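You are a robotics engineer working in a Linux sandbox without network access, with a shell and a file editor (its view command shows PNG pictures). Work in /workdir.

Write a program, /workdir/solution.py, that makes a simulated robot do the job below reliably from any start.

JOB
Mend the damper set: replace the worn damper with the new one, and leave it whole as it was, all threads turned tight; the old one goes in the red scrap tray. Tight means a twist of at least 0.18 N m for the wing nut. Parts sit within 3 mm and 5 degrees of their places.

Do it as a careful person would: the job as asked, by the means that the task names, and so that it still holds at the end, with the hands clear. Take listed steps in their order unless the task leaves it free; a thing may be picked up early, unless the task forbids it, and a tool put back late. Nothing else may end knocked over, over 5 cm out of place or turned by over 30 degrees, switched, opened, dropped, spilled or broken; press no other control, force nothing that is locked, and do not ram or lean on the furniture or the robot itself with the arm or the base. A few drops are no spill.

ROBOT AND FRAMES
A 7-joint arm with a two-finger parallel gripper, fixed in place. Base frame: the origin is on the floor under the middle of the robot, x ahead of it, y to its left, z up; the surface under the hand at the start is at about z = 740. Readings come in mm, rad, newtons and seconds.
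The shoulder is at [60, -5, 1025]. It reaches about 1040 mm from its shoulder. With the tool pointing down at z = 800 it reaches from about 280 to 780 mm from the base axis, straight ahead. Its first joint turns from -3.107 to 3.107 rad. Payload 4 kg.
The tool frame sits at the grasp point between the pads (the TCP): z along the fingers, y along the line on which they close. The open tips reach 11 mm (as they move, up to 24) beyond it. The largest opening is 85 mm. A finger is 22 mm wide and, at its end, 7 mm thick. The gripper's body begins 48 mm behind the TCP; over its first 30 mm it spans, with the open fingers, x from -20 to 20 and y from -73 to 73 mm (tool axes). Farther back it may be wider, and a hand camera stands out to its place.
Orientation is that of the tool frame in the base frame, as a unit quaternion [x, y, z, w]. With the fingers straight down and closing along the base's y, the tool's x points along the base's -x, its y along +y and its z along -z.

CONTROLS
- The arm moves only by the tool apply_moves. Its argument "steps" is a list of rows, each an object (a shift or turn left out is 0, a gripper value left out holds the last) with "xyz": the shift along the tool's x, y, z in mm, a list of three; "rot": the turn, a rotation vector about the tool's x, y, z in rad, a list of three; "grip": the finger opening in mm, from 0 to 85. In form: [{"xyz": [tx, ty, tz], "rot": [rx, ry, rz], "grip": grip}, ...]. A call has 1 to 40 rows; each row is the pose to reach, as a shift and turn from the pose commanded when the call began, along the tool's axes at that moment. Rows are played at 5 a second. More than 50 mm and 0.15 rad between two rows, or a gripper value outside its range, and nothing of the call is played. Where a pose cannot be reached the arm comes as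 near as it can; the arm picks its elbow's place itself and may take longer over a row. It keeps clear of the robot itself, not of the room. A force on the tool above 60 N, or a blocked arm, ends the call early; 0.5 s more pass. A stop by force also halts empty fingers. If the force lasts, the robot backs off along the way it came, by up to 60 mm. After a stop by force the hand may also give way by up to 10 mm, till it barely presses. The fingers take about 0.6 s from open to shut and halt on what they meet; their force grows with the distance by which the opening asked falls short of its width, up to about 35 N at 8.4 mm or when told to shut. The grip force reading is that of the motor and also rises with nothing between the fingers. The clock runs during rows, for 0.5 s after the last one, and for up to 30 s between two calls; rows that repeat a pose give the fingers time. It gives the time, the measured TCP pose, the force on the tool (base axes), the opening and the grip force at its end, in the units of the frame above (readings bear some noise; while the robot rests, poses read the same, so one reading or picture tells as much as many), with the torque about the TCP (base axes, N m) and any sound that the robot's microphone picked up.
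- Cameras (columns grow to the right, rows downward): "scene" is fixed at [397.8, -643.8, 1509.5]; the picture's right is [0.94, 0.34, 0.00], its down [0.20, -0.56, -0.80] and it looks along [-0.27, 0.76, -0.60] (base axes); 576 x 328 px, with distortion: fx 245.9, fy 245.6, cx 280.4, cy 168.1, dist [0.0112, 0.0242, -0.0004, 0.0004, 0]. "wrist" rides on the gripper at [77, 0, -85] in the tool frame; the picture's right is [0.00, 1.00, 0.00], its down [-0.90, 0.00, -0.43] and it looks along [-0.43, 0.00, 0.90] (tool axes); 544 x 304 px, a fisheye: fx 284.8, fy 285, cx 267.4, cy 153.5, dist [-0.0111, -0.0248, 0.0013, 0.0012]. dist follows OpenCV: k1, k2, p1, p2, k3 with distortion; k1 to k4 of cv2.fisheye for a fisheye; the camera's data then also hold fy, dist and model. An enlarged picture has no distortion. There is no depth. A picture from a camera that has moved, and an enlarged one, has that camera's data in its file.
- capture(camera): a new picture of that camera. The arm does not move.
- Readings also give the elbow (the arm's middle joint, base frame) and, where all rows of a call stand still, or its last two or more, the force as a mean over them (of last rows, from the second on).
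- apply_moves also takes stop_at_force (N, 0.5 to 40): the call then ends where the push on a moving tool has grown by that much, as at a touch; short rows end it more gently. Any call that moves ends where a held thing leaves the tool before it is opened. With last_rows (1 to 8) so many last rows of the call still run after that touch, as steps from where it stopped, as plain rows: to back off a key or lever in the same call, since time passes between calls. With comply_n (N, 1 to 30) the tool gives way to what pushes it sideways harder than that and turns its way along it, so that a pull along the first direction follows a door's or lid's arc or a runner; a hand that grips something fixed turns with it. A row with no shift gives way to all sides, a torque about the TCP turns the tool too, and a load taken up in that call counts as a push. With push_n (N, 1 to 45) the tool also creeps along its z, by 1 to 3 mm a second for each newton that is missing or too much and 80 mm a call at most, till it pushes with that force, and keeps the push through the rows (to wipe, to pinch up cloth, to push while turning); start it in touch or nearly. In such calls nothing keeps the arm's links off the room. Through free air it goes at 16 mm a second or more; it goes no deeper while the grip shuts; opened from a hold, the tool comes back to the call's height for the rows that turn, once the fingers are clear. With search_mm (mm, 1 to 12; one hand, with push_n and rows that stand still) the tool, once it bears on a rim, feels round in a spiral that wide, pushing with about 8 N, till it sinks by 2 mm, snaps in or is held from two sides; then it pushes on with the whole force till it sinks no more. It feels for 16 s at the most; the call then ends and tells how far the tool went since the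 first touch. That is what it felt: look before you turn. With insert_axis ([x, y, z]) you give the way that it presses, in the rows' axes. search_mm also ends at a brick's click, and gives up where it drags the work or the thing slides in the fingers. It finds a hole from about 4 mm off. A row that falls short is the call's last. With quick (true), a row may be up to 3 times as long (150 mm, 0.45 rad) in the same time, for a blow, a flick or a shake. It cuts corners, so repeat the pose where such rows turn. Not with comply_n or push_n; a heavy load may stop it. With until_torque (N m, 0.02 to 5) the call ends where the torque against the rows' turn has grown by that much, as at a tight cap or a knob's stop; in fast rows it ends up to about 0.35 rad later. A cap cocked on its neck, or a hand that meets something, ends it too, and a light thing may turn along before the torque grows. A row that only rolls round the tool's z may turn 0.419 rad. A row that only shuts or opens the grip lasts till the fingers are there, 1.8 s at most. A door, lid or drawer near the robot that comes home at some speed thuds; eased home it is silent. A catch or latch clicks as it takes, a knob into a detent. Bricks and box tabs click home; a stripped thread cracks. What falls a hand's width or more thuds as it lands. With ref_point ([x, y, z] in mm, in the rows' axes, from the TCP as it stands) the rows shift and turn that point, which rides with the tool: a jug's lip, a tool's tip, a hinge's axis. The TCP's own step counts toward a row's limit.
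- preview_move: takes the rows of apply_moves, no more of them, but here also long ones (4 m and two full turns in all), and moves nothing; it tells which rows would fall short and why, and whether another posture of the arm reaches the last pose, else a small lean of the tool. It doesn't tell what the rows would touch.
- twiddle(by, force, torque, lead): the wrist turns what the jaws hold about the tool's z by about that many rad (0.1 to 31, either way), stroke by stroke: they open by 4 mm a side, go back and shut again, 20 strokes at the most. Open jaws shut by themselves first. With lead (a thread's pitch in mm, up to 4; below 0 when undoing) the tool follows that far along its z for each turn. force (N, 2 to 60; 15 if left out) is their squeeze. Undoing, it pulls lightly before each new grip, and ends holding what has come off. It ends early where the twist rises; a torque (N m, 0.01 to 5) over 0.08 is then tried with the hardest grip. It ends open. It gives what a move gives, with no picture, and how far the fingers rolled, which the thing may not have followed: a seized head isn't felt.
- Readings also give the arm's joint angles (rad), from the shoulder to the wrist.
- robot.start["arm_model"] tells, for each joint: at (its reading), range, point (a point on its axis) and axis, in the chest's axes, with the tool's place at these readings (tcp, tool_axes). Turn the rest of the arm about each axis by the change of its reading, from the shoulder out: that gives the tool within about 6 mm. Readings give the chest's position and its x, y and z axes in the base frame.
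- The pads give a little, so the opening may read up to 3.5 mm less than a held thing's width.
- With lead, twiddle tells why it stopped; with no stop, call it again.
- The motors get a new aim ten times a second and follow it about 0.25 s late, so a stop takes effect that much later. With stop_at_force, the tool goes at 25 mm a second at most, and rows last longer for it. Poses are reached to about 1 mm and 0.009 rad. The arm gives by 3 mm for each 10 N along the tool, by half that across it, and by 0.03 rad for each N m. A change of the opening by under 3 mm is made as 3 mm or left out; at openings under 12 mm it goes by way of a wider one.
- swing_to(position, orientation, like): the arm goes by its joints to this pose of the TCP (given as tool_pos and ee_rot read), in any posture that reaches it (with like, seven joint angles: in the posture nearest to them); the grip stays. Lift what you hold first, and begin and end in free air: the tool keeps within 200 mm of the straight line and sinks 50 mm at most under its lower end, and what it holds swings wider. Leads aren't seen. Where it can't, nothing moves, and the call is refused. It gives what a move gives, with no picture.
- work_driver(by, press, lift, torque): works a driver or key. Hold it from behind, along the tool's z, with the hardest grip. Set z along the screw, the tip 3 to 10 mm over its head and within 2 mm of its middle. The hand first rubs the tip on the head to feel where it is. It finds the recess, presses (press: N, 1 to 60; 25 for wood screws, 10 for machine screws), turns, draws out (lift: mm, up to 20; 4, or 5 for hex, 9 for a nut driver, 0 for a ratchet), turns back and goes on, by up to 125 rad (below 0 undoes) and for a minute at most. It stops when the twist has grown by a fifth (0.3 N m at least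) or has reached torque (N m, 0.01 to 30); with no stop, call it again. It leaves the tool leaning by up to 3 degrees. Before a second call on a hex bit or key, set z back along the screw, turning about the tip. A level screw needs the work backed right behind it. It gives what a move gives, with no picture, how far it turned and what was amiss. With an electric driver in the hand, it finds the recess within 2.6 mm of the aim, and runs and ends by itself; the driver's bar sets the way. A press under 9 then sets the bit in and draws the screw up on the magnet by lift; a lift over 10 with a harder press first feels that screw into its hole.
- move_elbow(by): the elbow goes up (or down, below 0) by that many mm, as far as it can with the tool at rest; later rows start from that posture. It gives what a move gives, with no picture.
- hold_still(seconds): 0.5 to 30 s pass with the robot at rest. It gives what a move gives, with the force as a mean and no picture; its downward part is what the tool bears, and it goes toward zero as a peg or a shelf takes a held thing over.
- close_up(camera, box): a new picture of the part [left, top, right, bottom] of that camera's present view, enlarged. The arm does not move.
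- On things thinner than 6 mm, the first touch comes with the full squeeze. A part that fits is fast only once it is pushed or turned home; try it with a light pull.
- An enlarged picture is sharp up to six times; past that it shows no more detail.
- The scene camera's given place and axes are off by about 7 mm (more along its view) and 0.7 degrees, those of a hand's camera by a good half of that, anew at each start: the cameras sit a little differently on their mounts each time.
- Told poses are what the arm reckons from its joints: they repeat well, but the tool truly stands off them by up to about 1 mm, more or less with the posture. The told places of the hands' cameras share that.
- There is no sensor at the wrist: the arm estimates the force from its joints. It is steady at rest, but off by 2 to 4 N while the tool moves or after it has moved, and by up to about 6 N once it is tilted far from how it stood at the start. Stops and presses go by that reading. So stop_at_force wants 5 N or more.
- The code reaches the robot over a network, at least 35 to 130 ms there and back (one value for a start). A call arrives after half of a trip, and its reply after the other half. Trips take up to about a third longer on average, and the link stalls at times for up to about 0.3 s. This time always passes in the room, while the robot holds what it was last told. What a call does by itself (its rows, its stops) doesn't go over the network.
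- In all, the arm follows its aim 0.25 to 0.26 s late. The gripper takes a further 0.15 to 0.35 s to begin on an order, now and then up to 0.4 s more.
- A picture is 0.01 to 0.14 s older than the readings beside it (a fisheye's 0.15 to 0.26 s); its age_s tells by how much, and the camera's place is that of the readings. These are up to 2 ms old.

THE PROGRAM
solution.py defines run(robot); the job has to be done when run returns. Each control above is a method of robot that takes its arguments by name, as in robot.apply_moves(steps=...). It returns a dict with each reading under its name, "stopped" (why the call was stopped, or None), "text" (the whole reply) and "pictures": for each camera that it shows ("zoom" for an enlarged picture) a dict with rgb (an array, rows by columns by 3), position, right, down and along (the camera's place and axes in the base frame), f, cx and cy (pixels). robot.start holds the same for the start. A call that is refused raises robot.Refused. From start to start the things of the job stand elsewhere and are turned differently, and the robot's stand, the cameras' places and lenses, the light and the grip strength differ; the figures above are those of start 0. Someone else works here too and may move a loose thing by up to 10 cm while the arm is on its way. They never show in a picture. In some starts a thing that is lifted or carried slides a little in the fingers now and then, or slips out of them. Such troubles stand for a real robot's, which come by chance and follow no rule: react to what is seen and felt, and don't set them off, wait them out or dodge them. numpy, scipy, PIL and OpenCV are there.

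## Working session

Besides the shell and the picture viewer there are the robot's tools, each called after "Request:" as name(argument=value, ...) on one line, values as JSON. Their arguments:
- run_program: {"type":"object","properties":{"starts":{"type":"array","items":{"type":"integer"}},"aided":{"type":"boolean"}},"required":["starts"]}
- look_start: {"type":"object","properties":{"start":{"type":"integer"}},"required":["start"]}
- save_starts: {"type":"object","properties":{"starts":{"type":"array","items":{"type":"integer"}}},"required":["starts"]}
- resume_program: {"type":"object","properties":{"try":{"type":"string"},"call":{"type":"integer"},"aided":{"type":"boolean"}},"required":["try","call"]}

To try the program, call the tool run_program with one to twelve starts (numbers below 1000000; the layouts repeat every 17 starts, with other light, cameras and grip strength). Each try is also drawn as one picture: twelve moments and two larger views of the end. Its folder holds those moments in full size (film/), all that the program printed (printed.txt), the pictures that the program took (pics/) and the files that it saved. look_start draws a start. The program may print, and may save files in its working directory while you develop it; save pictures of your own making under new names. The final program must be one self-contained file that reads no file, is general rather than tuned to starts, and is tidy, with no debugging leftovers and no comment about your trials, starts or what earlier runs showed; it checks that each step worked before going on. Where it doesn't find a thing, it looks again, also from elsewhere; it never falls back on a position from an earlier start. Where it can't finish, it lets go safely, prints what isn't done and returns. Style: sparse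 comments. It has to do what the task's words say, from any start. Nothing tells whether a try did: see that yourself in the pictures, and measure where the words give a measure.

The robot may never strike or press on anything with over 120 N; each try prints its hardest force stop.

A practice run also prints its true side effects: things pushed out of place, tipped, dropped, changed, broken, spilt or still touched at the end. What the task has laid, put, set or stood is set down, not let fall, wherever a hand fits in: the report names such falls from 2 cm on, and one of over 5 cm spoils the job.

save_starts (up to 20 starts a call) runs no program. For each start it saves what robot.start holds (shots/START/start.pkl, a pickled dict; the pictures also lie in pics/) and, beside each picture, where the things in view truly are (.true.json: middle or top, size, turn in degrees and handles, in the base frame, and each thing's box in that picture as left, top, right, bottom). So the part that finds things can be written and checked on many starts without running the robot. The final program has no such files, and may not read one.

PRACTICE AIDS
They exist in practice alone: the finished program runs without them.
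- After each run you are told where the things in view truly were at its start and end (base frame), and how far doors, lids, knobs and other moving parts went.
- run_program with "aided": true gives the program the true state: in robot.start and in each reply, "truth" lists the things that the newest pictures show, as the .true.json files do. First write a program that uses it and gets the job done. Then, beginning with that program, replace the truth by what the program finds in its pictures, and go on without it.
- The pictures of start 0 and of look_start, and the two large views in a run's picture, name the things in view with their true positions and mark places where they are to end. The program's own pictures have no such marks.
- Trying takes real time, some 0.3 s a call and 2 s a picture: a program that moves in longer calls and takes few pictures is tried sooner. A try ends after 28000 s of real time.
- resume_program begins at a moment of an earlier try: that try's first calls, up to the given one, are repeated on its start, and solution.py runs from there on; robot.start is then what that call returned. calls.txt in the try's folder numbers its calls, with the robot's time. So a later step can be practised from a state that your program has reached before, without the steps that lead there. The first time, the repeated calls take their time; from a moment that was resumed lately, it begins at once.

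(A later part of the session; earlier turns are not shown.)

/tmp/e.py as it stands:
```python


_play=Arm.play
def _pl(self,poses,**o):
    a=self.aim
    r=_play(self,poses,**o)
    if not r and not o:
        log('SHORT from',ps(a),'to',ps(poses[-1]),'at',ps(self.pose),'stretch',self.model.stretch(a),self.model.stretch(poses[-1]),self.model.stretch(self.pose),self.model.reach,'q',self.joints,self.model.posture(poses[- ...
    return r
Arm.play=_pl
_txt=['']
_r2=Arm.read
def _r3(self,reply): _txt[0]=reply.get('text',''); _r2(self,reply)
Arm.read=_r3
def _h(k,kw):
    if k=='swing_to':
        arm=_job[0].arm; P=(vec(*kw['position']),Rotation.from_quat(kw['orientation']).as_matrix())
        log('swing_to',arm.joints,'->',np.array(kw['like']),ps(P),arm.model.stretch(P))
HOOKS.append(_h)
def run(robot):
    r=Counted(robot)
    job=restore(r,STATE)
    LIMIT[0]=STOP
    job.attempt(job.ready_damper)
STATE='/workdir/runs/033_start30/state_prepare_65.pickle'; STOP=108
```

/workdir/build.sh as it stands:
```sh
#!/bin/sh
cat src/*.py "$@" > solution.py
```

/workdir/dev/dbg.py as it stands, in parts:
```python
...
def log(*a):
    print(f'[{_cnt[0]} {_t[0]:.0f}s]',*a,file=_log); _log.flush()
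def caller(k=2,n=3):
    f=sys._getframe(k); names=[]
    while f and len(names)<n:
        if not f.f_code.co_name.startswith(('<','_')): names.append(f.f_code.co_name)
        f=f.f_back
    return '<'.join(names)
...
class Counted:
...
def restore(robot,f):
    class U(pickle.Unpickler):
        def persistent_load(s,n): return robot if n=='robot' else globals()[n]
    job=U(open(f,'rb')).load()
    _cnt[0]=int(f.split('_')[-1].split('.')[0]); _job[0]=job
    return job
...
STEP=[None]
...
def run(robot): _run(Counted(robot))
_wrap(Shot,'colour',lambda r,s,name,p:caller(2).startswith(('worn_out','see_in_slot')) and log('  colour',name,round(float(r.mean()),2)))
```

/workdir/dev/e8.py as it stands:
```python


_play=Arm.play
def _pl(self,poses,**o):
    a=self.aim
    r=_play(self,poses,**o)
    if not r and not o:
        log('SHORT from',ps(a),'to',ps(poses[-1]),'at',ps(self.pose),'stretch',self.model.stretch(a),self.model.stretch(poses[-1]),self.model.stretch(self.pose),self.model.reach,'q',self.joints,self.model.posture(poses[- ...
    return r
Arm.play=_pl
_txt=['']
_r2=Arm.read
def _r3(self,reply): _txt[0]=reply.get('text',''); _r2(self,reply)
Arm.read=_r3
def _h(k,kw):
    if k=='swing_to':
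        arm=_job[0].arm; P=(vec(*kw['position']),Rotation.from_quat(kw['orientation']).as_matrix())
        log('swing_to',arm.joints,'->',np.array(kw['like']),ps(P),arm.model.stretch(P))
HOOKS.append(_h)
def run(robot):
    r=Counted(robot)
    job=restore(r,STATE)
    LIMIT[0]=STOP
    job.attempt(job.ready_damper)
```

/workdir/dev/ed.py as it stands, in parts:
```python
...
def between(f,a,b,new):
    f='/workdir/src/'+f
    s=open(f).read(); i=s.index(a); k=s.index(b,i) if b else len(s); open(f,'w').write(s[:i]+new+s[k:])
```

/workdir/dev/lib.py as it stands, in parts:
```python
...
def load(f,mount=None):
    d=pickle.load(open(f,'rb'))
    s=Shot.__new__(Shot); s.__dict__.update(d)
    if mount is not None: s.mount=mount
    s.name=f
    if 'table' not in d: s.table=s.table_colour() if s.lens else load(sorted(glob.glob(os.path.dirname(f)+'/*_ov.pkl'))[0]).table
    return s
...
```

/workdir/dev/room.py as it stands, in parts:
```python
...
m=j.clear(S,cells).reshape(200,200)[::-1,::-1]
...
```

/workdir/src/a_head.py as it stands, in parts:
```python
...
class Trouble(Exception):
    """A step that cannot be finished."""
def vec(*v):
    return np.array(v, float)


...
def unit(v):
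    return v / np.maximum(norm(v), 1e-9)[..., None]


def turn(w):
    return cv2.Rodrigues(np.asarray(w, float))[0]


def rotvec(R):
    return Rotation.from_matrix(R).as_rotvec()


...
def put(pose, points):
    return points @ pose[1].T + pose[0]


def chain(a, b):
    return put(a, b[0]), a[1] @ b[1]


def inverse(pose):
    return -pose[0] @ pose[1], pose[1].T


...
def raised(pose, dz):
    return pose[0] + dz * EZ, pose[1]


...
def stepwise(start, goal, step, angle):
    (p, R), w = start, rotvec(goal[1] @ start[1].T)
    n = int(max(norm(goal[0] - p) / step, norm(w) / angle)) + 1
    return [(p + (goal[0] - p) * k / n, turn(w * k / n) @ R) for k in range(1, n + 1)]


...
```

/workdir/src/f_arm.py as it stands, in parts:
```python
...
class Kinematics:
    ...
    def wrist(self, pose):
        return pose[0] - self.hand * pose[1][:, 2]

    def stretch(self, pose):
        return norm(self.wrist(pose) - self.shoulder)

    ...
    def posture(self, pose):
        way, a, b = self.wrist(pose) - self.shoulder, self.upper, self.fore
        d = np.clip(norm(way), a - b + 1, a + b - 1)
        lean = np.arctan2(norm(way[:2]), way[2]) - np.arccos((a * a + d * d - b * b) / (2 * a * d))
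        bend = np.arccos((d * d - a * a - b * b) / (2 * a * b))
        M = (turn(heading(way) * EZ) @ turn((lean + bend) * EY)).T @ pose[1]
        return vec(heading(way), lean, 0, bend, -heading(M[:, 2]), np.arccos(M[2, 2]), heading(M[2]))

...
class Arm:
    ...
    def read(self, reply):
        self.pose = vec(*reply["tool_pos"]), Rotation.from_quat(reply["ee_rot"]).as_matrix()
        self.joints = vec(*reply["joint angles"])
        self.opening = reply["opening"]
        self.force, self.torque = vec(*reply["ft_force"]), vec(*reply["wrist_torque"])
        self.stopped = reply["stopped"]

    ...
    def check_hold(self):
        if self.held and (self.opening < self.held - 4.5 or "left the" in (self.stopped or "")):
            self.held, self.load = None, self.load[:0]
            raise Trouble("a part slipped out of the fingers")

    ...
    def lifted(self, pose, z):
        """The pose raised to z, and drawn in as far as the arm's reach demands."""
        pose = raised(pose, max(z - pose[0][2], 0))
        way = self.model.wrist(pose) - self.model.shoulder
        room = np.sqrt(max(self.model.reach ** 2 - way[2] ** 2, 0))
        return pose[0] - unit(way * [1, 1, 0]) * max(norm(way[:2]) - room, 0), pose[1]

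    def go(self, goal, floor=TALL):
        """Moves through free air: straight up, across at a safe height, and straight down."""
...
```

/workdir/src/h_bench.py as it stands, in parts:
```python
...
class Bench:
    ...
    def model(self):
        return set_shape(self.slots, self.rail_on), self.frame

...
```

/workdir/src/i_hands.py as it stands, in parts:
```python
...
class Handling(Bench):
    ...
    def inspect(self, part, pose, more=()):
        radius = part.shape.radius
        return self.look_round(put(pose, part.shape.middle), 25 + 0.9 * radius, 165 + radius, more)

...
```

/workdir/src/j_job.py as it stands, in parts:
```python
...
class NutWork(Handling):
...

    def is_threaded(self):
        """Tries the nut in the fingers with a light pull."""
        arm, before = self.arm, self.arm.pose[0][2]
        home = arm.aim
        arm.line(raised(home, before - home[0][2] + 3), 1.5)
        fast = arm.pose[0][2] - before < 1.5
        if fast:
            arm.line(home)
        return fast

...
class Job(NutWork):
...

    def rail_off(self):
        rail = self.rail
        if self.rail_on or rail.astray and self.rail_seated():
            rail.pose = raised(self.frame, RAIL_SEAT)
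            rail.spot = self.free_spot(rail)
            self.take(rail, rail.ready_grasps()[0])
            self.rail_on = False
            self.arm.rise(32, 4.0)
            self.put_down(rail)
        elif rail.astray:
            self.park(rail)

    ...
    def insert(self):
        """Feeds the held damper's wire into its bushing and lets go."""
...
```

Request:
resume_program(try="033_start30", call=65, aided=true)

```text
start 30: the program crashed; ended at 161 s after 44 calls; force stops 0; side effects: dm damper4 is still touched; picture: runs/034_start30/film.png
truly, at the start (base frame, mm): damper middle [680.0, 232.0, 802.0], turned -90.0 degrees; damper middle [680.0, 203.0, 802.0], turned -90.0 degrees; damper middle [680.0, 174.0, 802.0], turned -90.0 degrees; new damper middle [578.0, 1.0, 751.0], turned 150.0 degrees; damper middle [680.0, 116.0, 802.0], turned -90.0 degrees; damper middle [680.0, 87.0, 802.0], turned -90.0 degrees; damper rail middle [680.0, 160.0, 848.0], turned -90.0 degrees; wing nut middle [680.0, 268.0, 865.0], turned -90.0 degrees; wing nut middle [680.0, 52.0, 865.0], turned -90.0 degrees; worn damper middle [680.0, 145.0, 802.0], turned -90.0 degrees; red scrap tray top [550.0, 392.0, 744.0], turned 108.0 degrees; key slip middle [690.0, -149.0, 757.0], turned 0.0 degrees; bass key block middle [662.0, -207.0, 784.0], turned -90.0 degrees; damper stand middle [768.0, -73.0, 766.0], turned -122.0 degrees
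truly, at the end (base frame, mm): damper middle [680.0, 232.0, 802.0], turned -90.0 degrees; damper middle [680.0, 203.0, 802.0], turned -90.0 degrees; damper middle [680.0, 174.0, 802.0], turned -90.0 degrees; new damper middle [462.0, -167.0, 751.0], turned 117.0 degrees; damper middle [680.0, 116.0, 802.0], turned -90.0 degrees; damper middle [680.0, 87.0, 802.0], turned -90.0 degrees; damper rail middle [680.0, 160.0, 848.0], turned -90.0 degrees; wing nut middle [680.0, 268.0, 865.0], turned -90.0 degrees; wing nut middle [680.0, 52.0, 865.0], turned -90.0 degrees; worn damper middle [680.0, 145.0, 802.0], turned -90.0 degrees; red scrap tray top [550.0, 392.0, 744.0], turned 108.0 degrees; bass key block middle [662.0, -207.0, 784.0], turned -90.0 degrees; key slip middle [690.0, -149.0, 757.0], turned 0.0 degrees; damper stand middle [768.0, -73.0, 766.0], turned -122.0 degrees; natural key middle [740.0, -311.0, 755.0], turned -90.0 degrees; sharp key middle [766.0, -268.0, 759.0], turned -90.0 degrees
Traceback (most recent call last):
  File "solution.py", line 2062, in run
    job.attempt(job.ready_damper)
    ~~~~~~~~~~~^^^^^^^^^^^^^^^^^^
  File "solution.py", line 2032, in _attempt
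    log('STEP',step.__name__,[getattr(x,'name',x) for x in a]); r=_att(self,step,*a,**k)
                                                                  ~~~~^^^^^^^^^^^^^^^^^^
  File "solution.py", line 1604, in attempt
    return step(*args)
  File "solution.py", line 1778, in ready_damper
    hand = put(self.lay_ready(self.new), hand_points(round(self.new.opening)))
               ~~~~~~~~~~~~~~^^^^^^^^^^
  File "solution.py", line 1580, in lay_ready
    self.put_down(part)
    ~~~~~~~~~~~~~^^^^^^
  File "solution.py", line 1567, in put_down
    self.lay(part, spot)
    ~~~~~~~~^^^^^^^^^^^^
  File "solution.py", line 1554, in lay
    self.let_go(part, arm.held + PLAY)
    ~~~~~~~~~~~^^^^^^^^^^^^^^^^^^^^^^^
  File "solution.py", line 1954, in _w
    r=f(*a,**k); after(r,*a,**k); return r
  File "solution.py", line 1562, in let_go
    self.arm.grip(opening)
    ~~~~~~~~~~~~~^^^^^^^^^
  File "solution.py", line 1954, in _w
    r=f(*a,**k); after(r,*a,**k); return r
  File "solution.py", line 1954, in _w
    r=f(*a,**k); after(r,*a,**k); return r
  File "solution.py", line 992, in grip
    self.read(self.robot.apply_moves(steps=[{"grip": float(opening)}]))
              ~~~~~~~~~~~~~~~~~~~~~~^^^^^^^^^^^^^^^^^^^^^^^^^^^^^^^^^^
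  File "solution.py", line 1999, in f
    if _cnt[0]>LIMIT[0]: raise RuntimeError('too many calls')
                         ^^^^^^^^^^^^^^^^^^^^^^^^^^^^^^^^^^^^
RuntimeError: too many calls
```

```bash
cd /workdir; grep 'SHORT\|swing\|TROUB\|hold' runs/034_start30/log.txt | cut -c1-1200
```

```text
[95 142s] hold take<pick_up<lay_ready new damper 54.1 tool z [-0.45  0.27 -0.85]
```

```bash
cd /workdir; cat > dev/e9.py <<'EOF'


def run(robot):
    r=Counted(robot)
    job=restore(r,'/workdir/runs/033_start30/state_prepare_65.pickle')
    arm=job.arm; st=dict(robot.start); st.setdefault('stopped',None); arm.read(st); arm.aim=arm.pose; m=arm.model
    print('upper',m.upper,m.fore,m.hand,'reach',m.reach,'now',m.stretch(arm.pose),arm.joints,m.posture(arm.pose),st.get('elbow'))
    for z in (840,870,900,930,960):
        g=arm.lifted(arm.aim,z); back=inverse(arm.aim)
        rows=[chain(back,p) for p in stepwise(arm.aim,g,20,.12)]
        rep=robot.preview_move(steps=[{"xyz": p.tolist(), "rot": rotvec(R).tolist()} for p, R in rows])
        print(z,g[0],m.stretch(g),rep['text'][:500])
    g=arm.lifted(arm.aim,920)
    back=inverse(arm.aim); rows=[chain(back,p) for p in stepwise(arm.aim,g,20,.12)]
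    rep=robot.apply_moves(steps=[{"xyz": p.tolist(), "rot": rotvec(R).tolist()} for p, R in rows])
    print(g[0],rep['text'][:1200])
EOF
./build.sh dev/dbg.py dev/e9.py
```

```text
(no output)
```

Request:
resume_program(try="033_start30", call=97)

```text
start 30: the program ran to its end; ended at 149 s after 6 calls; force stops 0; side effects: dm damper4 is still touched; picture: runs/035_start30/film.png
truly, at the start (base frame, mm): damper middle [680.0, 232.0, 802.0], turned -90.0 degrees; damper middle [680.0, 203.0, 802.0], turned -90.0 degrees; damper middle [680.0, 174.0, 802.0], turned -90.0 degrees; new damper middle [578.0, 1.0, 751.0], turned 150.0 degrees; damper middle [680.0, 116.0, 802.0], turned -90.0 degrees; damper middle [680.0, 87.0, 802.0], turned -90.0 degrees; damper rail middle [680.0, 160.0, 848.0], turned -90.0 degrees; wing nut middle [680.0, 268.0, 865.0], turned -90.0 degrees; wing nut middle [680.0, 52.0, 865.0], turned -90.0 degrees; worn damper middle [680.0, 145.0, 802.0], turned -90.0 degrees; red scrap tray top [550.0, 392.0, 744.0], turned 108.0 degrees; key slip middle [690.0, -149.0, 757.0], turned 0.0 degrees; bass key block middle [662.0, -207.0, 784.0], turned -90.0 degrees; damper stand middle [768.0, -73.0, 766.0], turned -122.0 degrees
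truly, at the end (base frame, mm): damper middle [680.0, 232.0, 802.0], turned -90.0 degrees; damper middle [680.0, 203.0, 802.0], turned -90.0 degrees; damper middle [680.0, 174.0, 802.0], turned -90.0 degrees; new damper middle [577.0, 0.0, 873.0], turned -149.0 degrees; damper middle [680.0, 116.0, 802.0], turned -90.0 degrees; damper middle [680.0, 87.0, 802.0], turned -90.0 degrees; damper rail middle [680.0, 160.0, 848.0], turned -90.0 degrees; wing nut middle [680.0, 268.0, 865.0], turned -90.0 degrees; wing nut middle [680.0, 52.0, 865.0], turned -90.0 degrees; worn damper middle [680.0, 145.0, 802.0], turned -90.0 degrees; red scrap tray top [550.0, 392.0, 744.0], turned 108.0 degrees; key slip middle [690.0, -149.0, 757.0], turned 0.0 degrees; damper stand middle [768.0, -73.0, 766.0], turned -122.0 degrees; bass key block middle [662.0, -207.0, 784.0], turned -90.0 degrees; sharp key middle [766.0, -268.0, 759.0], turned -90.0 degrees; name board middle [865.0, -210.0, 770.0], turned 0.0 degrees
upper 420.88236993343776 314.40638641065806 309.50016155087224 reach 730.7887563440959 now 711.1833616177674 [-0.23  1.33 -0.34  0.51  0.06  1.89  2.66] [-0.15  1.31  0.    0.52 -0.23  1.9   2.76] [457.0, -98.0, 1126.0]
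840 [604.9 -16.4 840. ] 713.6462098588963 every row is in reach
870 [604.9 -16.4 870. ] 717.0176644627062 every row is in reach
900 [604.9 -16.4 900. ] 721.6216109964695 would fall short: row 5 (row 5: joint 6 at its end (1 is at the shoulder); short by 10.0 mm and 0.0 rad; no clear posture reaches the last pose from here; it does with the tool turned by [0.035, -0.227, -0.105] rad about the base axes)
930 [604.9 -16.4 930. ] 727.4346484480417 would fall short: row 6, 7 (row 6: joint 6 at its end (1 is at the shoulder); short by 14.0 mm and 0.017 rad; no clear posture reaches the last pose from here; it does with the tool turned by [0.035, -0.227, -0.105] rad about the base axes)
960 [601.18 -15.82 960.  ] 730.7887563440959 would fall short: row 5, 6, 7, 8 (row 5: joint 6 at its end (1 is at the shoulder); short by 3.0 mm and 0.017 rad; no clear posture reaches the last pose from here; it does with the tool turned by [0.035, -0.227, -0.105] rad about the base axes)
[604.9 -16.4 920. ] t: 148.9
tool_pos: [604.9, -16.7, 890.7]
ee_rot: [0.248, 0.919, 0.082, -0.297]
ft_force: [2.1, 0.6, -0.9]
wrist_torque: [0.07, 0.19, 0.23]
opening: 54.1
gripper_force: 30.8
joint angles: [-0.216, 1.25, -0.358, 0.408, 0.042, 2.065, 2.625]
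elbow: [448.0, -91.0, 1159.0]
out of reach, approached as far as the arm can: row 5 (row 5: joint 6 at its end (1 is at the shoulder); short by 10.0 mm and 0.017 rad)
joints allow a turn about the tool's z of: [5.76, -0.524]
chest position: [0.0, -0.1, 1024.6]
chest axes: [[1.0, 0.0, 0.0], [0.0, 1.0, 0.0], [0.0, 0.0, 1.0]]
```

```bash
cd /workdir; cat dev/ed.py; python - <<'EOF'
import sys; sys.path.insert(0,'dev')
from ed import *
import inspect
print(inspect.signature(sub), inspect.signature(between))
EOF
python - <<'EOF'
import pickle
s=pickle.load(open('/workdir/shots/21/start.pkl','rb')); print(s['arm_model']['range'])
EOF
for k in 18 25 29; do echo == $k; grep -A14 'left the tool' runs/033_start$k/log.txt | grep -v 'TROUBLE\|scan' | cut -c1-170; done
```

```text
def sub(f,a,b,n=1):
    f='/workdir/src/'+f
    s=open(f).read(); assert s.count(a)>=1,(f,a); open(f,'w').write(s.replace(a,b,n))
def between(f,a,b,new):
    f='/workdir/src/'+f
    s=open(f).read(); i=s.index(a); k=s.index(b,i) if b else len(s); open(f,'w').write(s[:i]+new+s[k:])
(f, a, b, n=1) (f, a, b, new)
[[-3.05433, 3.05433], [-2.19911, 2.19911], [-3.05433, 3.05433], [0.03491, 2.53073], [-3.05433, 3.05433], [-2.04204, 2.04204], [-3.05433, 3.05433]]
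== 18
[528 829s] STOP play<line<go stopped in row 5: the held thing left the tool; the commanded pose is now the measured one
[529 830s] let go new damper [ 411.1 -277.4  858. ] up[ 0.01 -1.   -0.02] hd136
[540 848s]   fit best:see_in_slot<new_in<attempt DAMPER [67, 68] 0.51 [ 249.5 -580.6  846.7] up[-0.   -0.04  1.  ] hd-90
[540 848s]   colour gold 0.19
[540 848s]   colour gold 0.65
[540 848s]   TRUE slot new damper [427.0, -260.0, 751.0] 54.0 90
[540 848s]   TRUE slot worn damper [495.0, -519.0, 755.0] -135.0 90
[576 900s]   likely [ 412. -275.  755.] 0.66 [ 414.5 -271.9  747.2] up[-0.03 -0.99  0.17] hd135
[587 926s]   fit best:any_fit<locate<find DAMPER [79, 80, 81] 0.7 [ 411.  -276.2  746.8] up[ 0.   -1.   -0.01] hd136
[587 926s]   fit best:any_fit<locate<find DAMPER [79, 80, 81] 0.7 [ 411.  -276.2  746.8] up[ 0.   -1.   -0.01] hd136
[587 926s] LOCATED new damper [ 411.  -276.2  746.8] up[ 0.   -1.   -0.01] hd136
--
[707 1132s] STOP play<line<go stopped in row 5: the held thing left the tool; the commanded pose is now the measured one
[708 1133s] let go rail [-158.  -368.9  859. ] up[-0.06  0.01  1.  ] hd89
[716 1147s]   fit best:rail_seated<rail_back<attempt RAIL [107, 108] 0.33 [ 260.4 -580.   840. ] up[0.   0.02 1.  ] hd-90
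[716 1147s] rail seated False
[725 1160s] go view<view<survey p [ 209.8 -583.1  970.3] err [ 2.66 -3.21  6.35] [-0.78 -0.62  0.1 ] F [ 1.5 -0.6 -0.5] T [-0.03  0.14 -0.08] g 84.8 q [-1.12  0.84  0.16 
[751 1189s]   likely [-148. -373.  783.] 0.66 [-180.7 -373.9  756.7] up[-0.03  0.   -1.  ] hd-85
[761 1217s]   fit best:any_fit<locate<find RAIL [119, 120, 121] 0.86 [-173.2 -372.3  740.8] up[0. 0. 1.] hd-84
[761 1217s]   fit best:any_fit<locate<find RAIL [119, 120, 121] 0.87 [-173.2 -372.4  740.8] up[0.01 0.   1.  ] hd-84
[761 1217s] LOCATED rail [-173.2 -372.4  740.8] up[0.01 0.   1.  ] hd-84
[761 1217s] found rail [-173.2 -372.4  740.8] up[-0.01 -0.    1.  ] hd96
[761 1217s]   TRUE  damper rail [-174.0, -372.0, 748.0] 5.0 0
== 25
[530 818s] STOP play<line<go stopped in row 8: the held thing left the tool; the commanded pose is now the measured one
[531 820s] let go new damper [471.6 250.2 917.7] up[ 0. -1. -0.] hd13
[540 834s]   fit best:see_in_slot<new_in<attempt DAMPER [67, 68] 0.54 [680.4 149.4 843.5] up[-0.01  0.    1.  ] hd0
[540 834s]   colour gold 0.72
[540 834s]   colour gold 0.14
[540 834s]   TRUE slot new damper [486.0, 202.0, 751.0] -36.0 90
[540 834s]   TRUE slot worn damper [716.0, 428.0, 755.0] -15.0 90
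[573 871s]   likely [475. 215. 755.] 0.7 [469.  213.7 747.4] up[-0.01  0.98  0.19] hd-124
[585 899s]   fit best:any_fit<locate<find DAMPER [79, 80, 81] 0.71 [468.8 216.9 746.8] up[-0.01 -1.   -0.  ] hd48
[585 899s]   fit best:any_fit<locate<find DAMPER [79, 80, 81] 0.73 [468.8 216.9 746.7] up[-0.01 -1.   -0.  ] hd48
[585 899s] LOCATED new damper [468.8 216.9 746.7] up[-0.01 -1.   -0.  ] hd48
--
[603 935s] STOP play<go<insert stopped in row 4: the held thing left the tool; the commanded pose is now the measured one
[604 936s] let go new damper [509.9 211.1 937.9] up[ 0.   -0.95  0.32] hd38
[613 951s]   fit best:see_in_slot<new_in<attempt DAMPER [84, 85] 0.51 [680.3 149.2 844.8] up[ 0.   -0.01  1.  ] hd0
[613 951s]   colour gold 0.74
[613 951s]   colour gold 0.46
[613 951s]   TRUE slot new damper [454.0, 260.0, 750.0] -149.0 90
[613 951s]   TRUE slot worn damper [716.0, 428.0, 755.0] -15.0 90
[643 986s]   likely [467. 243. 759.] 0.63 [465.5 243.3 755.9] up[-0.32  0.95  0.08] hd26
[654 1013s]   fit best:any_fit<locate<find DAMPER [96, 97, 98] 0.79 [467.  240.4 755.7] up[-0.34  0.94  0.01] hd30
[654 1013s]   fit best:any_fit<locate<find DAMPER [96, 97, 98] 0.79 [467.  240.4 755.7] up[-0.34  0.94  0.01] hd30
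[654 1013s] LOCATED new damper [467.  240.4 755.7] up[-0.34  0.94  0.01] hd30
== 29
[95 153s] STOP play<line<go stopped in row 7: the held thing left the tool; the commanded pose is now the measured one
[96 154s] let go new damper [512.  -21.5 789.6] up[ 0.    0.76 -0.65] hd-0
[101 162s] go view<view<survey p [ 632.1 -259.5  965.4] err [0.44 0.42 1.45] [-0.45 -0.17 -0.04] F [-1.9 -0.2  0.1] T [ 0.13 -0.06 -0.47] g 85.1 q [-0.51  0.77  0.13  1.0
[137 208s]   likely [515. -20. 755.] 0.64 [511.9 -16.5 749.5] up[-0.08  0.55 -0.83] hd4
[149 234s]   fit best:any_fit<locate<find DAMPER [34, 35, 36] 0.71 [511.2 -20.3 752.6] up[ 0.    0.75 -0.67] hd1
[149 234s]   fit best:any_fit<locate<find DAMPER [34, 35, 36] 0.71 [511.2 -20.3 752.6] up[ 0.    0.75 -0.67] hd1
[149 234s] LOCATED new damper [511.2 -20.3 752.6] up[ 0.    0.75 -0.67] hd1
[149 234s] found new damper [511.2 -20.3 752.6] up[ 0.    0.75 -0.67] hd1
[149 234s]   TRUE  new damper [510.0, 0.0, 764.0] 91.0 132
[152 253s] spot new damper [509.  -1. 740.] [-270.  150.    0.]
[157 263s]   fit reach_for<take<pick_up DAMPER [38] 0.87 [511.  -19.6 752.7] up[-0.    0.74 -0.67] hd1 d [-0.2  0.7  0.1] [0.5 0.1 0. ]
--
[665 1057s] STOP play<line<go stopped in row 3: the held thing left the tool; the commanded pose is now the measured one
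[666 1059s] let go wing nut [ 382.7 -297.2  825.1] up[-0.   -0.01  1.  ] hd22
[674 1072s]   fit best:see_nut<nut_on<attempt NUT [90, 91] 0.15 [ 516.8 -374.6  860.3] up[0.01 0.   1.  ] hd70
[705 1115s]   likely [ 385. -298.  751.] 0.7 [ 384.6 -299.   744.2] up[0.03 0.07 1.  ] hd-152
[720 1147s]   fit best:any_fit<locate<find NUT [102, 103, 104] 0.74 [ 383.9 -297.9  740.6] up[-0.01 -0.    1.  ] hd25
[720 1147s]   fit best:any_fit<locate<find NUT [102, 103, 104] 0.74 [ 383.9 -297.9  740.6] up[-0.01 -0.    1.  ] hd25
[720 1147s] LOCATED wing nut [ 383.9 -297.9  740.6] up[-0.01 -0.    1.  ] hd25
[720 1147s] found wing nut [ 383.9 -297.9  740.6] up[-0.01 -0.    1.  ] hd25
[720 1147s]   TRUE  wing nut [572.0, -64.0, 749.0] 56.0 0
[720 1147s]   TRUE  wing nut [384.0, -297.0, 749.0] -156.0 0
[726 1166s]   fit reach_for<take<fetch NUT [105] 0.96 [ 384.  -297.8  740.7] up[-0. -0.  1.] hd24 d [0.1 0.1 0. ] [ 0.  -0.1 -0.1]
```

```bash
cd /workdir; python - <<'EOF'
import sys; sys.path.insert(0,'dev')
from ed import *
between('f_arm.py','    def lifted(self','    def go(self','''    def lifted(self, pose, z):
        """The pose raised to z, and drawn in as far as the arm's reach and its wrist demand."""
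        model, (p, R) = self.model, raised(pose, max(z - pose[0][2], 0))
        inward = unit((model.shoulder - model.wrist(pose)) * [1, 1, 0])
        for drawn in range(0, 300, 2):
            pose = p + drawn * inward, R
            if model.stretch(pose) < model.reach and model.posture(pose)[5] < model.limits[5] - 0.08:
                break
        return pose

''')
EOF
(cat dev/e8.py; echo "STATE='/workdir/runs/033_start23/state_prepare_48.pickle'; STOP=100") > /tmp/e.py; ./build.sh dev/dbg.py /tmp/e.py; grep -n 'def posture' -A8 src/f_arm.py
```

```text
41:    def posture(self, pose):
42-        way, a, b = self.wrist(pose) - self.shoulder, self.upper, self.fore
43-        d = np.clip(norm(way), a - b + 1, a + b - 1)
44-        lean = np.arctan2(norm(way[:2]), way[2]) - np.arccos((a * a + d * d - b * b) / (2 * a * d))
45-        bend = np.arccos((d * d - a * a - b * b) / (2 * a * b))
46-        M = (turn(heading(way) * EZ) @ turn((lean + bend) * EY)).T @ pose[1]
47-        return vec(heading(way), lean, 0, bend, -heading(M[:, 2]), np.arccos(M[2, 2]), heading(M[2]))
48-
49-    def ease(self, pose):
```

Request:
resume_program(try="033_start23", call=48)

```text
start 23: the program crashed; ended at 167 s after 53 calls; force stops 0; side effects: none; picture: runs/036_start23/film.png
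truly, at the start (base frame, mm): damper middle [381.0, -580.0, 802.0], turned 180.0 degrees; damper middle [352.0, -580.0, 802.0], turned 180.0 degrees; damper middle [323.0, -580.0, 802.0], turned 180.0 degrees; new damper middle [77.0, -585.0, 751.0], turned -65.0 degrees; damper middle [265.0, -580.0, 802.0], turned 180.0 degrees; damper middle [236.0, -580.0, 802.0], turned 180.0 degrees; damper rail middle [310.0, -580.0, 848.0], turned -180.0 degrees; wing nut middle [418.0, -580.0, 865.0], turned -180.0 degrees; wing nut middle [202.0, -580.0, 865.0], turned -180.0 degrees; worn damper middle [294.0, -580.0, 802.0], turned 180.0 degrees; red scrap tray top [581.0, -560.0, 744.0], turned 28.0 degrees
truly, at the end (base frame, mm): damper middle [381.0, -580.0, 802.0], turned 180.0 degrees; damper middle [352.0, -580.0, 802.0], turned 180.0 degrees; damper middle [323.0, -580.0, 802.0], turned 180.0 degrees; new damper middle [407.0, -302.0, 764.0], turned 45.0 degrees; damper middle [265.0, -580.0, 802.0], turned 180.0 degrees; damper middle [236.0, -580.0, 802.0], turned 180.0 degrees; damper rail middle [310.0, -580.0, 848.0], turned -180.0 degrees; wing nut middle [418.0, -580.0, 865.0], turned -180.0 degrees; wing nut middle [202.0, -580.0, 865.0], turned -180.0 degrees; worn damper middle [294.0, -580.0, 802.0], turned 180.0 degrees; red scrap tray top [581.0, -560.0, 744.0], turned 28.0 degrees; scrap tray middle [581.0, -560.0, 752.0], turned -152.0 degrees
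Traceback (most recent call last):
  File "solution.py", line 2065, in run
    job.attempt(job.ready_damper)
    ~~~~~~~~~~~^^^^^^^^^^^^^^^^^^
  File "solution.py", line 2035, in _attempt
    log('STEP',step.__name__,[getattr(x,'name',x) for x in a]); r=_att(self,step,*a,**k)
                                                                  ~~~~^^^^^^^^^^^^^^^^^^
  File "solution.py", line 1607, in attempt
    return step(*args)
  File "solution.py", line 1781, in ready_damper
    hand = put(self.lay_ready(self.new), hand_points(round(self.new.opening)))
               ~~~~~~~~~~~~~~^^^^^^^^^^
  File "solution.py", line 1576, in lay_ready
    shots = self.find(part)
  File "solution.py", line 1957, in _w
    r=f(*a,**k); after(r,*a,**k); return r
  File "solution.py", line 1450, in find
    found = way(part)
  File "solution.py", line 1419, in spy_felts
    shots = self.look_round(place[0], 62, 230)
  File "solution.py", line 1229, in look_round
    self.view(point, distance, side, 0.05)
    ~~~~~~~~~^^^^^^^^^^^^^^^^^^^^^^^^^^^^^
  File "solution.py", line 1221, in view
    arm.view(target, distance, self.ahead + side, tilt)
    ~~~~~~~~^^^^^^^^^^^^^^^^^^^^^^^^^^^^^^^^^^^^^^^^^^^
  File "solution.py", line 1027, in view
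    return self.go(pose, 70)
           ~~~~~~~^^^^^^^^^^
  File "solution.py", line 1957, in _w
    r=f(*a,**k); after(r,*a,**k); return r
  File "solution.py", line 943, in go
    self.raise_elbow()
    ~~~~~~~~~~~~~~~~^^
  File "solution.py", line 990, in raise_elbow
    self.read(self.robot.move_elbow(by=300))
              ~~~~~~~~~~~~~~~~~~~~~^^^^^^^^
  File "solution.py", line 2002, in f
    if _cnt[0]>LIMIT[0]: raise RuntimeError('too many calls')
                         ^^^^^^^^^^^^^^^^^^^^^^^^^^^^^^^^^^^^
RuntimeError: too many calls
```

```bash
cd /workdir; grep 'SHORT\|swing\|SWING\|TROUB\|hold\|REFU' runs/036_start23/log.txt | cut -c1-700
```

```text
[77 131s] hold take<pick_up<lay_ready new damper 55.1 tool z [-0.24  0.18 -0.95]
```

```bash
cd /workdir; cat > dev/drop.py <<'EOF'


import random
random.seed(int(time.time()*1000))
DROPS=random.sample(['nut_off0','nut_off1','rail_off','worn_out','worn_out','new_in','new_in','rail_back','nut_on0','nut_on1'],3)
log('DROPS',DROPS)
def _drop(k,kw):
    job=_job[0]
    if k!='apply_moves' or not job or STEP[0] not in DROPS or not job.holding or not job.arm.held or len(kw)>1: return
    arm=job.arm; part=job.holding
    if 'xyz' not in kw['steps'][0] or caller(3,2).startswith(('spin','play<line<is_thr','play<line<settle')) or 'is_threaded' in caller(3,5) or 'settle' in caller(3,5): return
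    for i,row in enumerate(kw['steps']):
        P=chain(chain(arm.aim,(vec(*row['xyz']),turn(row['rot']))),part.grip)
        q=put(inverse(job.frame),put(P,part.shape.middle))
        near=(abs(q[:2])<[130,165]).all() or part is job.worn
        if near and random.random()<(0.04 if part is job.worn else 0.05 if part is job.rail else .12):
            DROPS.remove(STEP[0]); r=arm.robot.r
            r.apply_moves(steps=kw['steps'][:i+1]); r.apply_moves(steps=[{'grip':min(85,arm.held+14)}]); r.hold_still(seconds=1)
            arm.read(r.apply_moves(steps=[{'grip':0}])); arm.aim=arm.pose; _cnt[0]+=4
            log('DROP',STEP[0],part.name,q.round(),arm.opening,caller(3,6)); arm.check_hold()
            log('NOT DROPPED'); raise Trouble('x')
HOOKS.append(_drop)
EOF
./build.sh dev/dbg.py dev/drop.py
```

```text
(no output)
```

Request:
run_program(starts=[34,35,36,37,38,39], aided=true)

```text
start 34: the program ran to its end; ended at 2351 s after 1461 calls; force stops 0; side effects: none; picture: runs/037_start34/film.png
truly, at the start (base frame, mm): damper middle [580.0, 282.0, 802.0], turned -90.0 degrees; damper middle [580.0, 253.0, 802.0], turned -90.0 degrees; damper middle [580.0, 224.0, 802.0], turned -90.0 degrees; new damper middle [650.0, 60.0, 750.0], turned 94.0 degrees; damper middle [580.0, 166.0, 802.0], turned -90.0 degrees; damper middle [580.0, 137.0, 802.0], turned -90.0 degrees; damper rail middle [580.0, 210.0, 848.0], turned -90.0 degrees; wing nut middle [580.0, 318.0, 865.0], turned -90.0 degrees; wing nut middle [580.0, 102.0, 865.0], turned -90.0 degrees; worn damper middle [580.0, 195.0, 802.0], turned -90.0 degrees; red scrap tray top [577.0, 477.0, 744.0], turned 97.0 degrees; damper stand middle [624.0, -24.0, 766.0],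 turned -103.0 degrees; key slip middle [590.0, -99.0, 757.0], turned 0.0 degrees; bass key block middle [562.0, -157.0, 784.0], turned -90.0 degrees
truly, at the end (base frame, mm): damper middle [580.0, 282.0, 802.0], turned -90.0 degrees; damper middle [580.0, 253.0, 802.0], turned -90.0 degrees; damper middle [580.0, 224.0, 802.0], turned -90.0 degrees; new damper middle [580.0, 195.0, 802.0], turned -90.0 degrees; damper middle [580.0, 166.0, 802.0], turned -90.0 degrees; damper middle [580.0, 137.0, 802.0], turned -90.0 degrees; damper rail middle [580.0, 211.0, 848.0], turned -90.0 degrees; wing nut middle [580.0, 318.0, 865.0], turned -131.0 degrees; wing nut middle [580.0, 102.0, 865.0], turned -125.0 degrees; worn damper middle [579.0, 478.0, 755.0], turned -76.0 degrees; red scrap tray top [577.0, 477.0, 744.0], turned 97.0 degrees; scrap tray middle [577.0, 477.0, 752.0], turned -83.0 degrees; leaflet middle [909.0, 173.0, 873.0], turned -88.0 degrees; damper stand middle [624.0, -24.0, 766.0], turned -103.0 degrees
The damper set is mended.

start 35: the program ran to its end; ended at 2035 s after 1208 calls; force stops 0; side effects: none; picture: runs/037_start35/film.png
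truly, at the start (base frame, mm): damper middle [331.0, -580.0, 802.0], turned 180.0 degrees; damper middle [302.0, -580.0, 802.0], turned 180.0 degrees; damper middle [273.0, -580.0, 802.0], turned 180.0 degrees; new damper middle [81.0, -598.0, 751.0], turned -81.0 degrees; damper middle [215.0, -580.0, 802.0], turned 180.0 degrees; damper middle [186.0, -580.0, 802.0], turned 180.0 degrees; damper rail middle [260.0, -580.0, 848.0], turned -180.0 degrees; wing nut middle [368.0, -580.0, 865.0], turned -180.0 degrees; wing nut middle [152.0, -580.0, 865.0], turned -180.0 degrees; worn damper middle [244.0, -580.0, 802.0], turned 180.0 degrees; red scrap tray top [500.0, -514.0, 744.0], turned 23.0 degrees
truly, at the end (base frame, mm): damper middle [331.0, -580.0, 802.0], turned 180.0 degrees; damper middle [302.0, -580.0, 802.0], turned 180.0 degrees; damper middle [273.0, -580.0, 802.0], turned 180.0 degrees; new damper middle [245.0, -580.0, 802.0], turned 180.0 degrees; damper middle [215.0, -580.0, 802.0], turned 180.0 degrees; damper middle [187.0, -580.0, 802.0], turned -180.0 degrees; damper rail middle [258.0, -407.0, 749.0], turned -4.0 degrees; wing nut middle [500.0, -370.0, 749.0], turned 22.0 degrees; wing nut middle [114.0, -503.0, 749.0], turned 26.0 degrees; worn damper middle [494.0, -519.0, 755.0], turned -135.0 degrees; red scrap tray top [499.0, -515.0, 744.0], turned 23.0 degrees; scrap tray middle [499.0, -515.0, 752.0], turned -157.0 degrees
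Stopped, since the rail is nowhere to be seen. Not done: putting back the rail, tightening the first wing nut, tightening the second wing nut.

start 36: the program ran to its end; ended at 2115 s after 1329 calls; force stops 0; side effects: none; picture: runs/037_start36/film.png
truly, at the start (base frame, mm): damper middle [680.0, 231.0, 802.0], turned -90.0 degrees; damper middle [680.0, 202.0, 802.0], turned -90.0 degrees; damper middle [680.0, 173.0, 802.0], turned -90.0 degrees; new damper middle [700.0, -39.0, 751.0], turned -100.0 degrees; damper middle [680.0, 115.0, 802.0], turned -90.0 degrees; damper middle [680.0, 86.0, 802.0], turned -90.0 degrees; damper rail middle [680.0, 160.0, 848.0], turned -90.0 degrees; wing nut middle [680.0, 268.0, 865.0], turned -90.0 degrees; wing nut middle [680.0, 52.0, 865.0], turned -90.0 degrees; worn damper middle [680.0, 144.0, 802.0], turned -90.0 degrees; red scrap tray top [621.0, 398.0, 744.0], turned 83.0 degrees
truly, at the end (base frame, mm): damper middle [680.0, 231.0, 802.0], turned -90.0 degrees; damper middle [680.0, 202.0, 802.0], turned -90.0 degrees; damper middle [680.0, 173.0, 802.0], turned -90.0 degrees; new damper middle [680.0, 144.0, 802.0], turned -90.0 degrees; damper middle [680.0, 116.0, 802.0], turned -90.0 degrees; damper middle [680.0, 86.0, 802.0], turned -90.0 degrees; damper rail middle [679.0, 160.0, 848.0], turned -90.0 degrees; wing nut middle [653.0, 356.0, 750.0], turned 62.0 degrees; wing nut middle [680.0, 52.0, 865.0], turned 40.0 degrees; worn damper middle [628.0, 398.0, 755.0], turned -38.0 degrees; red scrap tray top [622.0, 396.0, 744.0], turned 83.0 degrees; scrap tray middle [622.0, 396.0, 752.0], turned -97.0 degrees
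Stopped, since there is no room to take the wing nut. Not done: tightening the second wing nut.

start 37: the program ran to its end; ended at 2751 s after 1499 calls; force stops 0; side effects: none; picture: runs/037_start37/film.png
truly, at the start (base frame, mm): damper middle [680.0, 232.0, 802.0], turned -90.0 degrees; damper middle [680.0, 203.0, 802.0], turned -90.0 degrees; damper middle [680.0, 174.0, 802.0], turned -90.0 degrees; new damper middle [565.0, -73.0, 751.0], turned -44.0 degrees; damper middle [680.0, 116.0, 802.0], turned -90.0 degrees; damper middle [680.0, 87.0, 802.0], turned -90.0 degrees; damper rail middle [680.0, 160.0, 848.0], turned -90.0 degrees; wing nut middle [680.0, 268.0, 865.0], turned -90.0 degrees; wing nut middle [680.0, 52.0, 865.0], turned -90.0 degrees; worn damper middle [680.0, 145.0, 802.0], turned -90.0 degrees; red scrap tray top [662.0, 395.0, 744.0], turned 85.0 degrees
truly, at the end (base frame, mm): damper middle [680.0, 232.0, 802.0], turned -90.0 degrees; damper middle [680.0, 203.0, 802.0], turned -90.0 degrees; damper middle [680.0, 173.0, 802.0], turned -90.0 degrees; new damper middle [651.0, 149.0, 809.0], turned -106.0 degrees; damper middle [680.0, 116.0, 802.0], turned -90.0 degrees; damper middle [680.0, 87.0, 802.0], turned -90.0 degrees; damper rail middle [501.0, 189.0, 748.0], turned -90.0 degrees; wing nut middle [500.0, 369.0, 749.0], turned 112.0 degrees; wing nut middle [500.0, 10.0, 749.0], turned -113.0 degrees; worn damper middle [666.0, 390.0, 755.0], turned -26.0 degrees; red scrap tray top [662.0, 395.0, 744.0], turned 85.0 degrees; scrap tray middle [662.0, 395.0, 752.0], turned -95.0 degrees; leaflet middle [928.0, 232.0, 873.0], turned -97.0 degrees; damper stand middle [702.0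, -45.0, 766.0], turned -116.0 degrees; key slip middle [690.0, -149.0, 757.0], turned 0.0 degrees; bass key block middle [662.0, -207.0, 784.0], turned -90.0 degrees
Stopped, since the new damper is nowhere to be seen. Not done: putting in the new damper, putting back the rail, tightening the first wing nut, tightening the second wing nut.

start 38: the program ran to its end; ended at 1877 s after 1177 calls; force stops 0; side effects: none; picture: runs/037_start38/film.png
truly, at the start (base frame, mm): damper middle [181.0, -630.0, 802.0], turned 180.0 degrees; damper middle [152.0, -630.0, 802.0], turned 180.0 degrees; damper middle [123.0, -630.0, 802.0], turned 180.0 degrees; new damper middle [-68.0, -717.0, 750.0], turned -49.0 degrees; damper middle [65.0, -630.0, 802.0], turned 180.0 degrees; damper middle [36.0, -630.0, 802.0], turned 180.0 degrees; damper rail middle [110.0, -630.0, 848.0], turned -180.0 degrees; wing nut middle [218.0, -630.0, 865.0], turned -180.0 degrees; wing nut middle [2.0, -630.0, 865.0], turned -180.0 degrees; worn damper middle [94.0, -630.0, 802.0], turned 180.0 degrees; damper stand middle [-132.0, -542.0, 766.0], turned 157.0 degrees; key slip middle [-199.0, -640.0, 757.0], turned -90.0 degrees
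truly, at the end (base frame, mm): damper middle [181.0, -630.0, 802.0], turned 180.0 degrees; damper middle [152.0, -630.0, 802.0], turned 180.0 degrees; damper middle [123.0, -630.0, 802.0], turned 180.0 degrees; new damper middle [95.0, -630.0, 802.0], turned 180.0 degrees; damper middle [65.0, -630.0, 802.0], turned 180.0 degrees; damper middle [36.0, -630.0, 802.0], turned 180.0 degrees; damper rail middle [110.0, -630.0, 848.0], turned -180.0 degrees; wing nut middle [218.0, -630.0, 865.0], turned -30.0 degrees; wing nut middle [2.0, -630.0, 865.0], turned -69.0 degrees; worn damper middle [352.0, -652.0, 755.0], turned -113.0 degrees; red scrap tray top [358.0, -651.0, 744.0], turned -26.0 degrees; scrap tray middle [358.0, -651.0, 752.0], turned 154.0 degrees; leaflet middle [51.0, -924.0, 873.0], turned -173.0 degrees; damper stand middle [-132.0, -542.0, 766.0], turned 157.0 degrees
The damper set is mended.

start 39: the program ran to its end; ended at 1890 s after 1194 calls; force stops 0; side effects: dm worn was dropped, not set down; worn damper was let fall 13 cm into its place; picture: runs/037_start39/film.png
truly, at the start (base frame, mm): damper middle [630.0, 182.0, 802.0], turned -90.0 degrees; damper middle [630.0, 153.0, 802.0], turned -90.0 degrees; damper middle [630.0, 124.0, 802.0], turned -90.0 degrees; new damper middle [605.0, -85.0, 764.0], turned 16.0 degrees; damper middle [630.0, 66.0, 802.0], turned -90.0 degrees; damper middle [630.0, 37.0, 802.0], turned -90.0 degrees; damper rail middle [630.0, 110.0, 848.0], turned -90.0 degrees; wing nut middle [630.0, 218.0, 865.0], turned -90.0 degrees; wing nut middle [630.0, 2.0, 865.0], turned -90.0 degrees; worn damper middle [630.0, 95.0, 802.0], turned -90.0 degrees; red scrap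 tray top [525.0, 335.0, 744.0], turned 104.0 degrees
truly, at the end (base frame, mm): damper middle [630.0, 182.0, 802.0], turned -90.0 degrees; damper middle [630.0, 153.0, 802.0], turned -90.0 degrees; damper middle [630.0, 124.0, 802.0], turned -90.0 degrees; new damper middle [630.0, 95.0, 802.0], turned -90.0 degrees; damper middle [630.0, 66.0, 802.0], turned -90.0 degrees; damper middle [630.0, 37.0, 802.0], turned -90.0 degrees; damper rail middle [630.0, 110.0, 848.0], turned -90.0 degrees; wing nut middle [630.0, 218.0, 865.0], turned -162.0 degrees; wing nut middle [630.0, 2.0, 865.0], turned 42.0 degrees; worn damper middle [520.0, 335.0, 768.0], turned 101.0 degrees; red scrap tray top [525.0, 335.0, 744.0], turned 104.0 degrees; scrap tray middle [525.0, 335.0, 752.0], turned -76.0 degrees; leaflet middle [932.0, 119.0, 873.0], turned -92.0 degrees; damper stand middle [664.0, -117.0, 766.0], turned -57.0 degrees
The damper set is mended.
```

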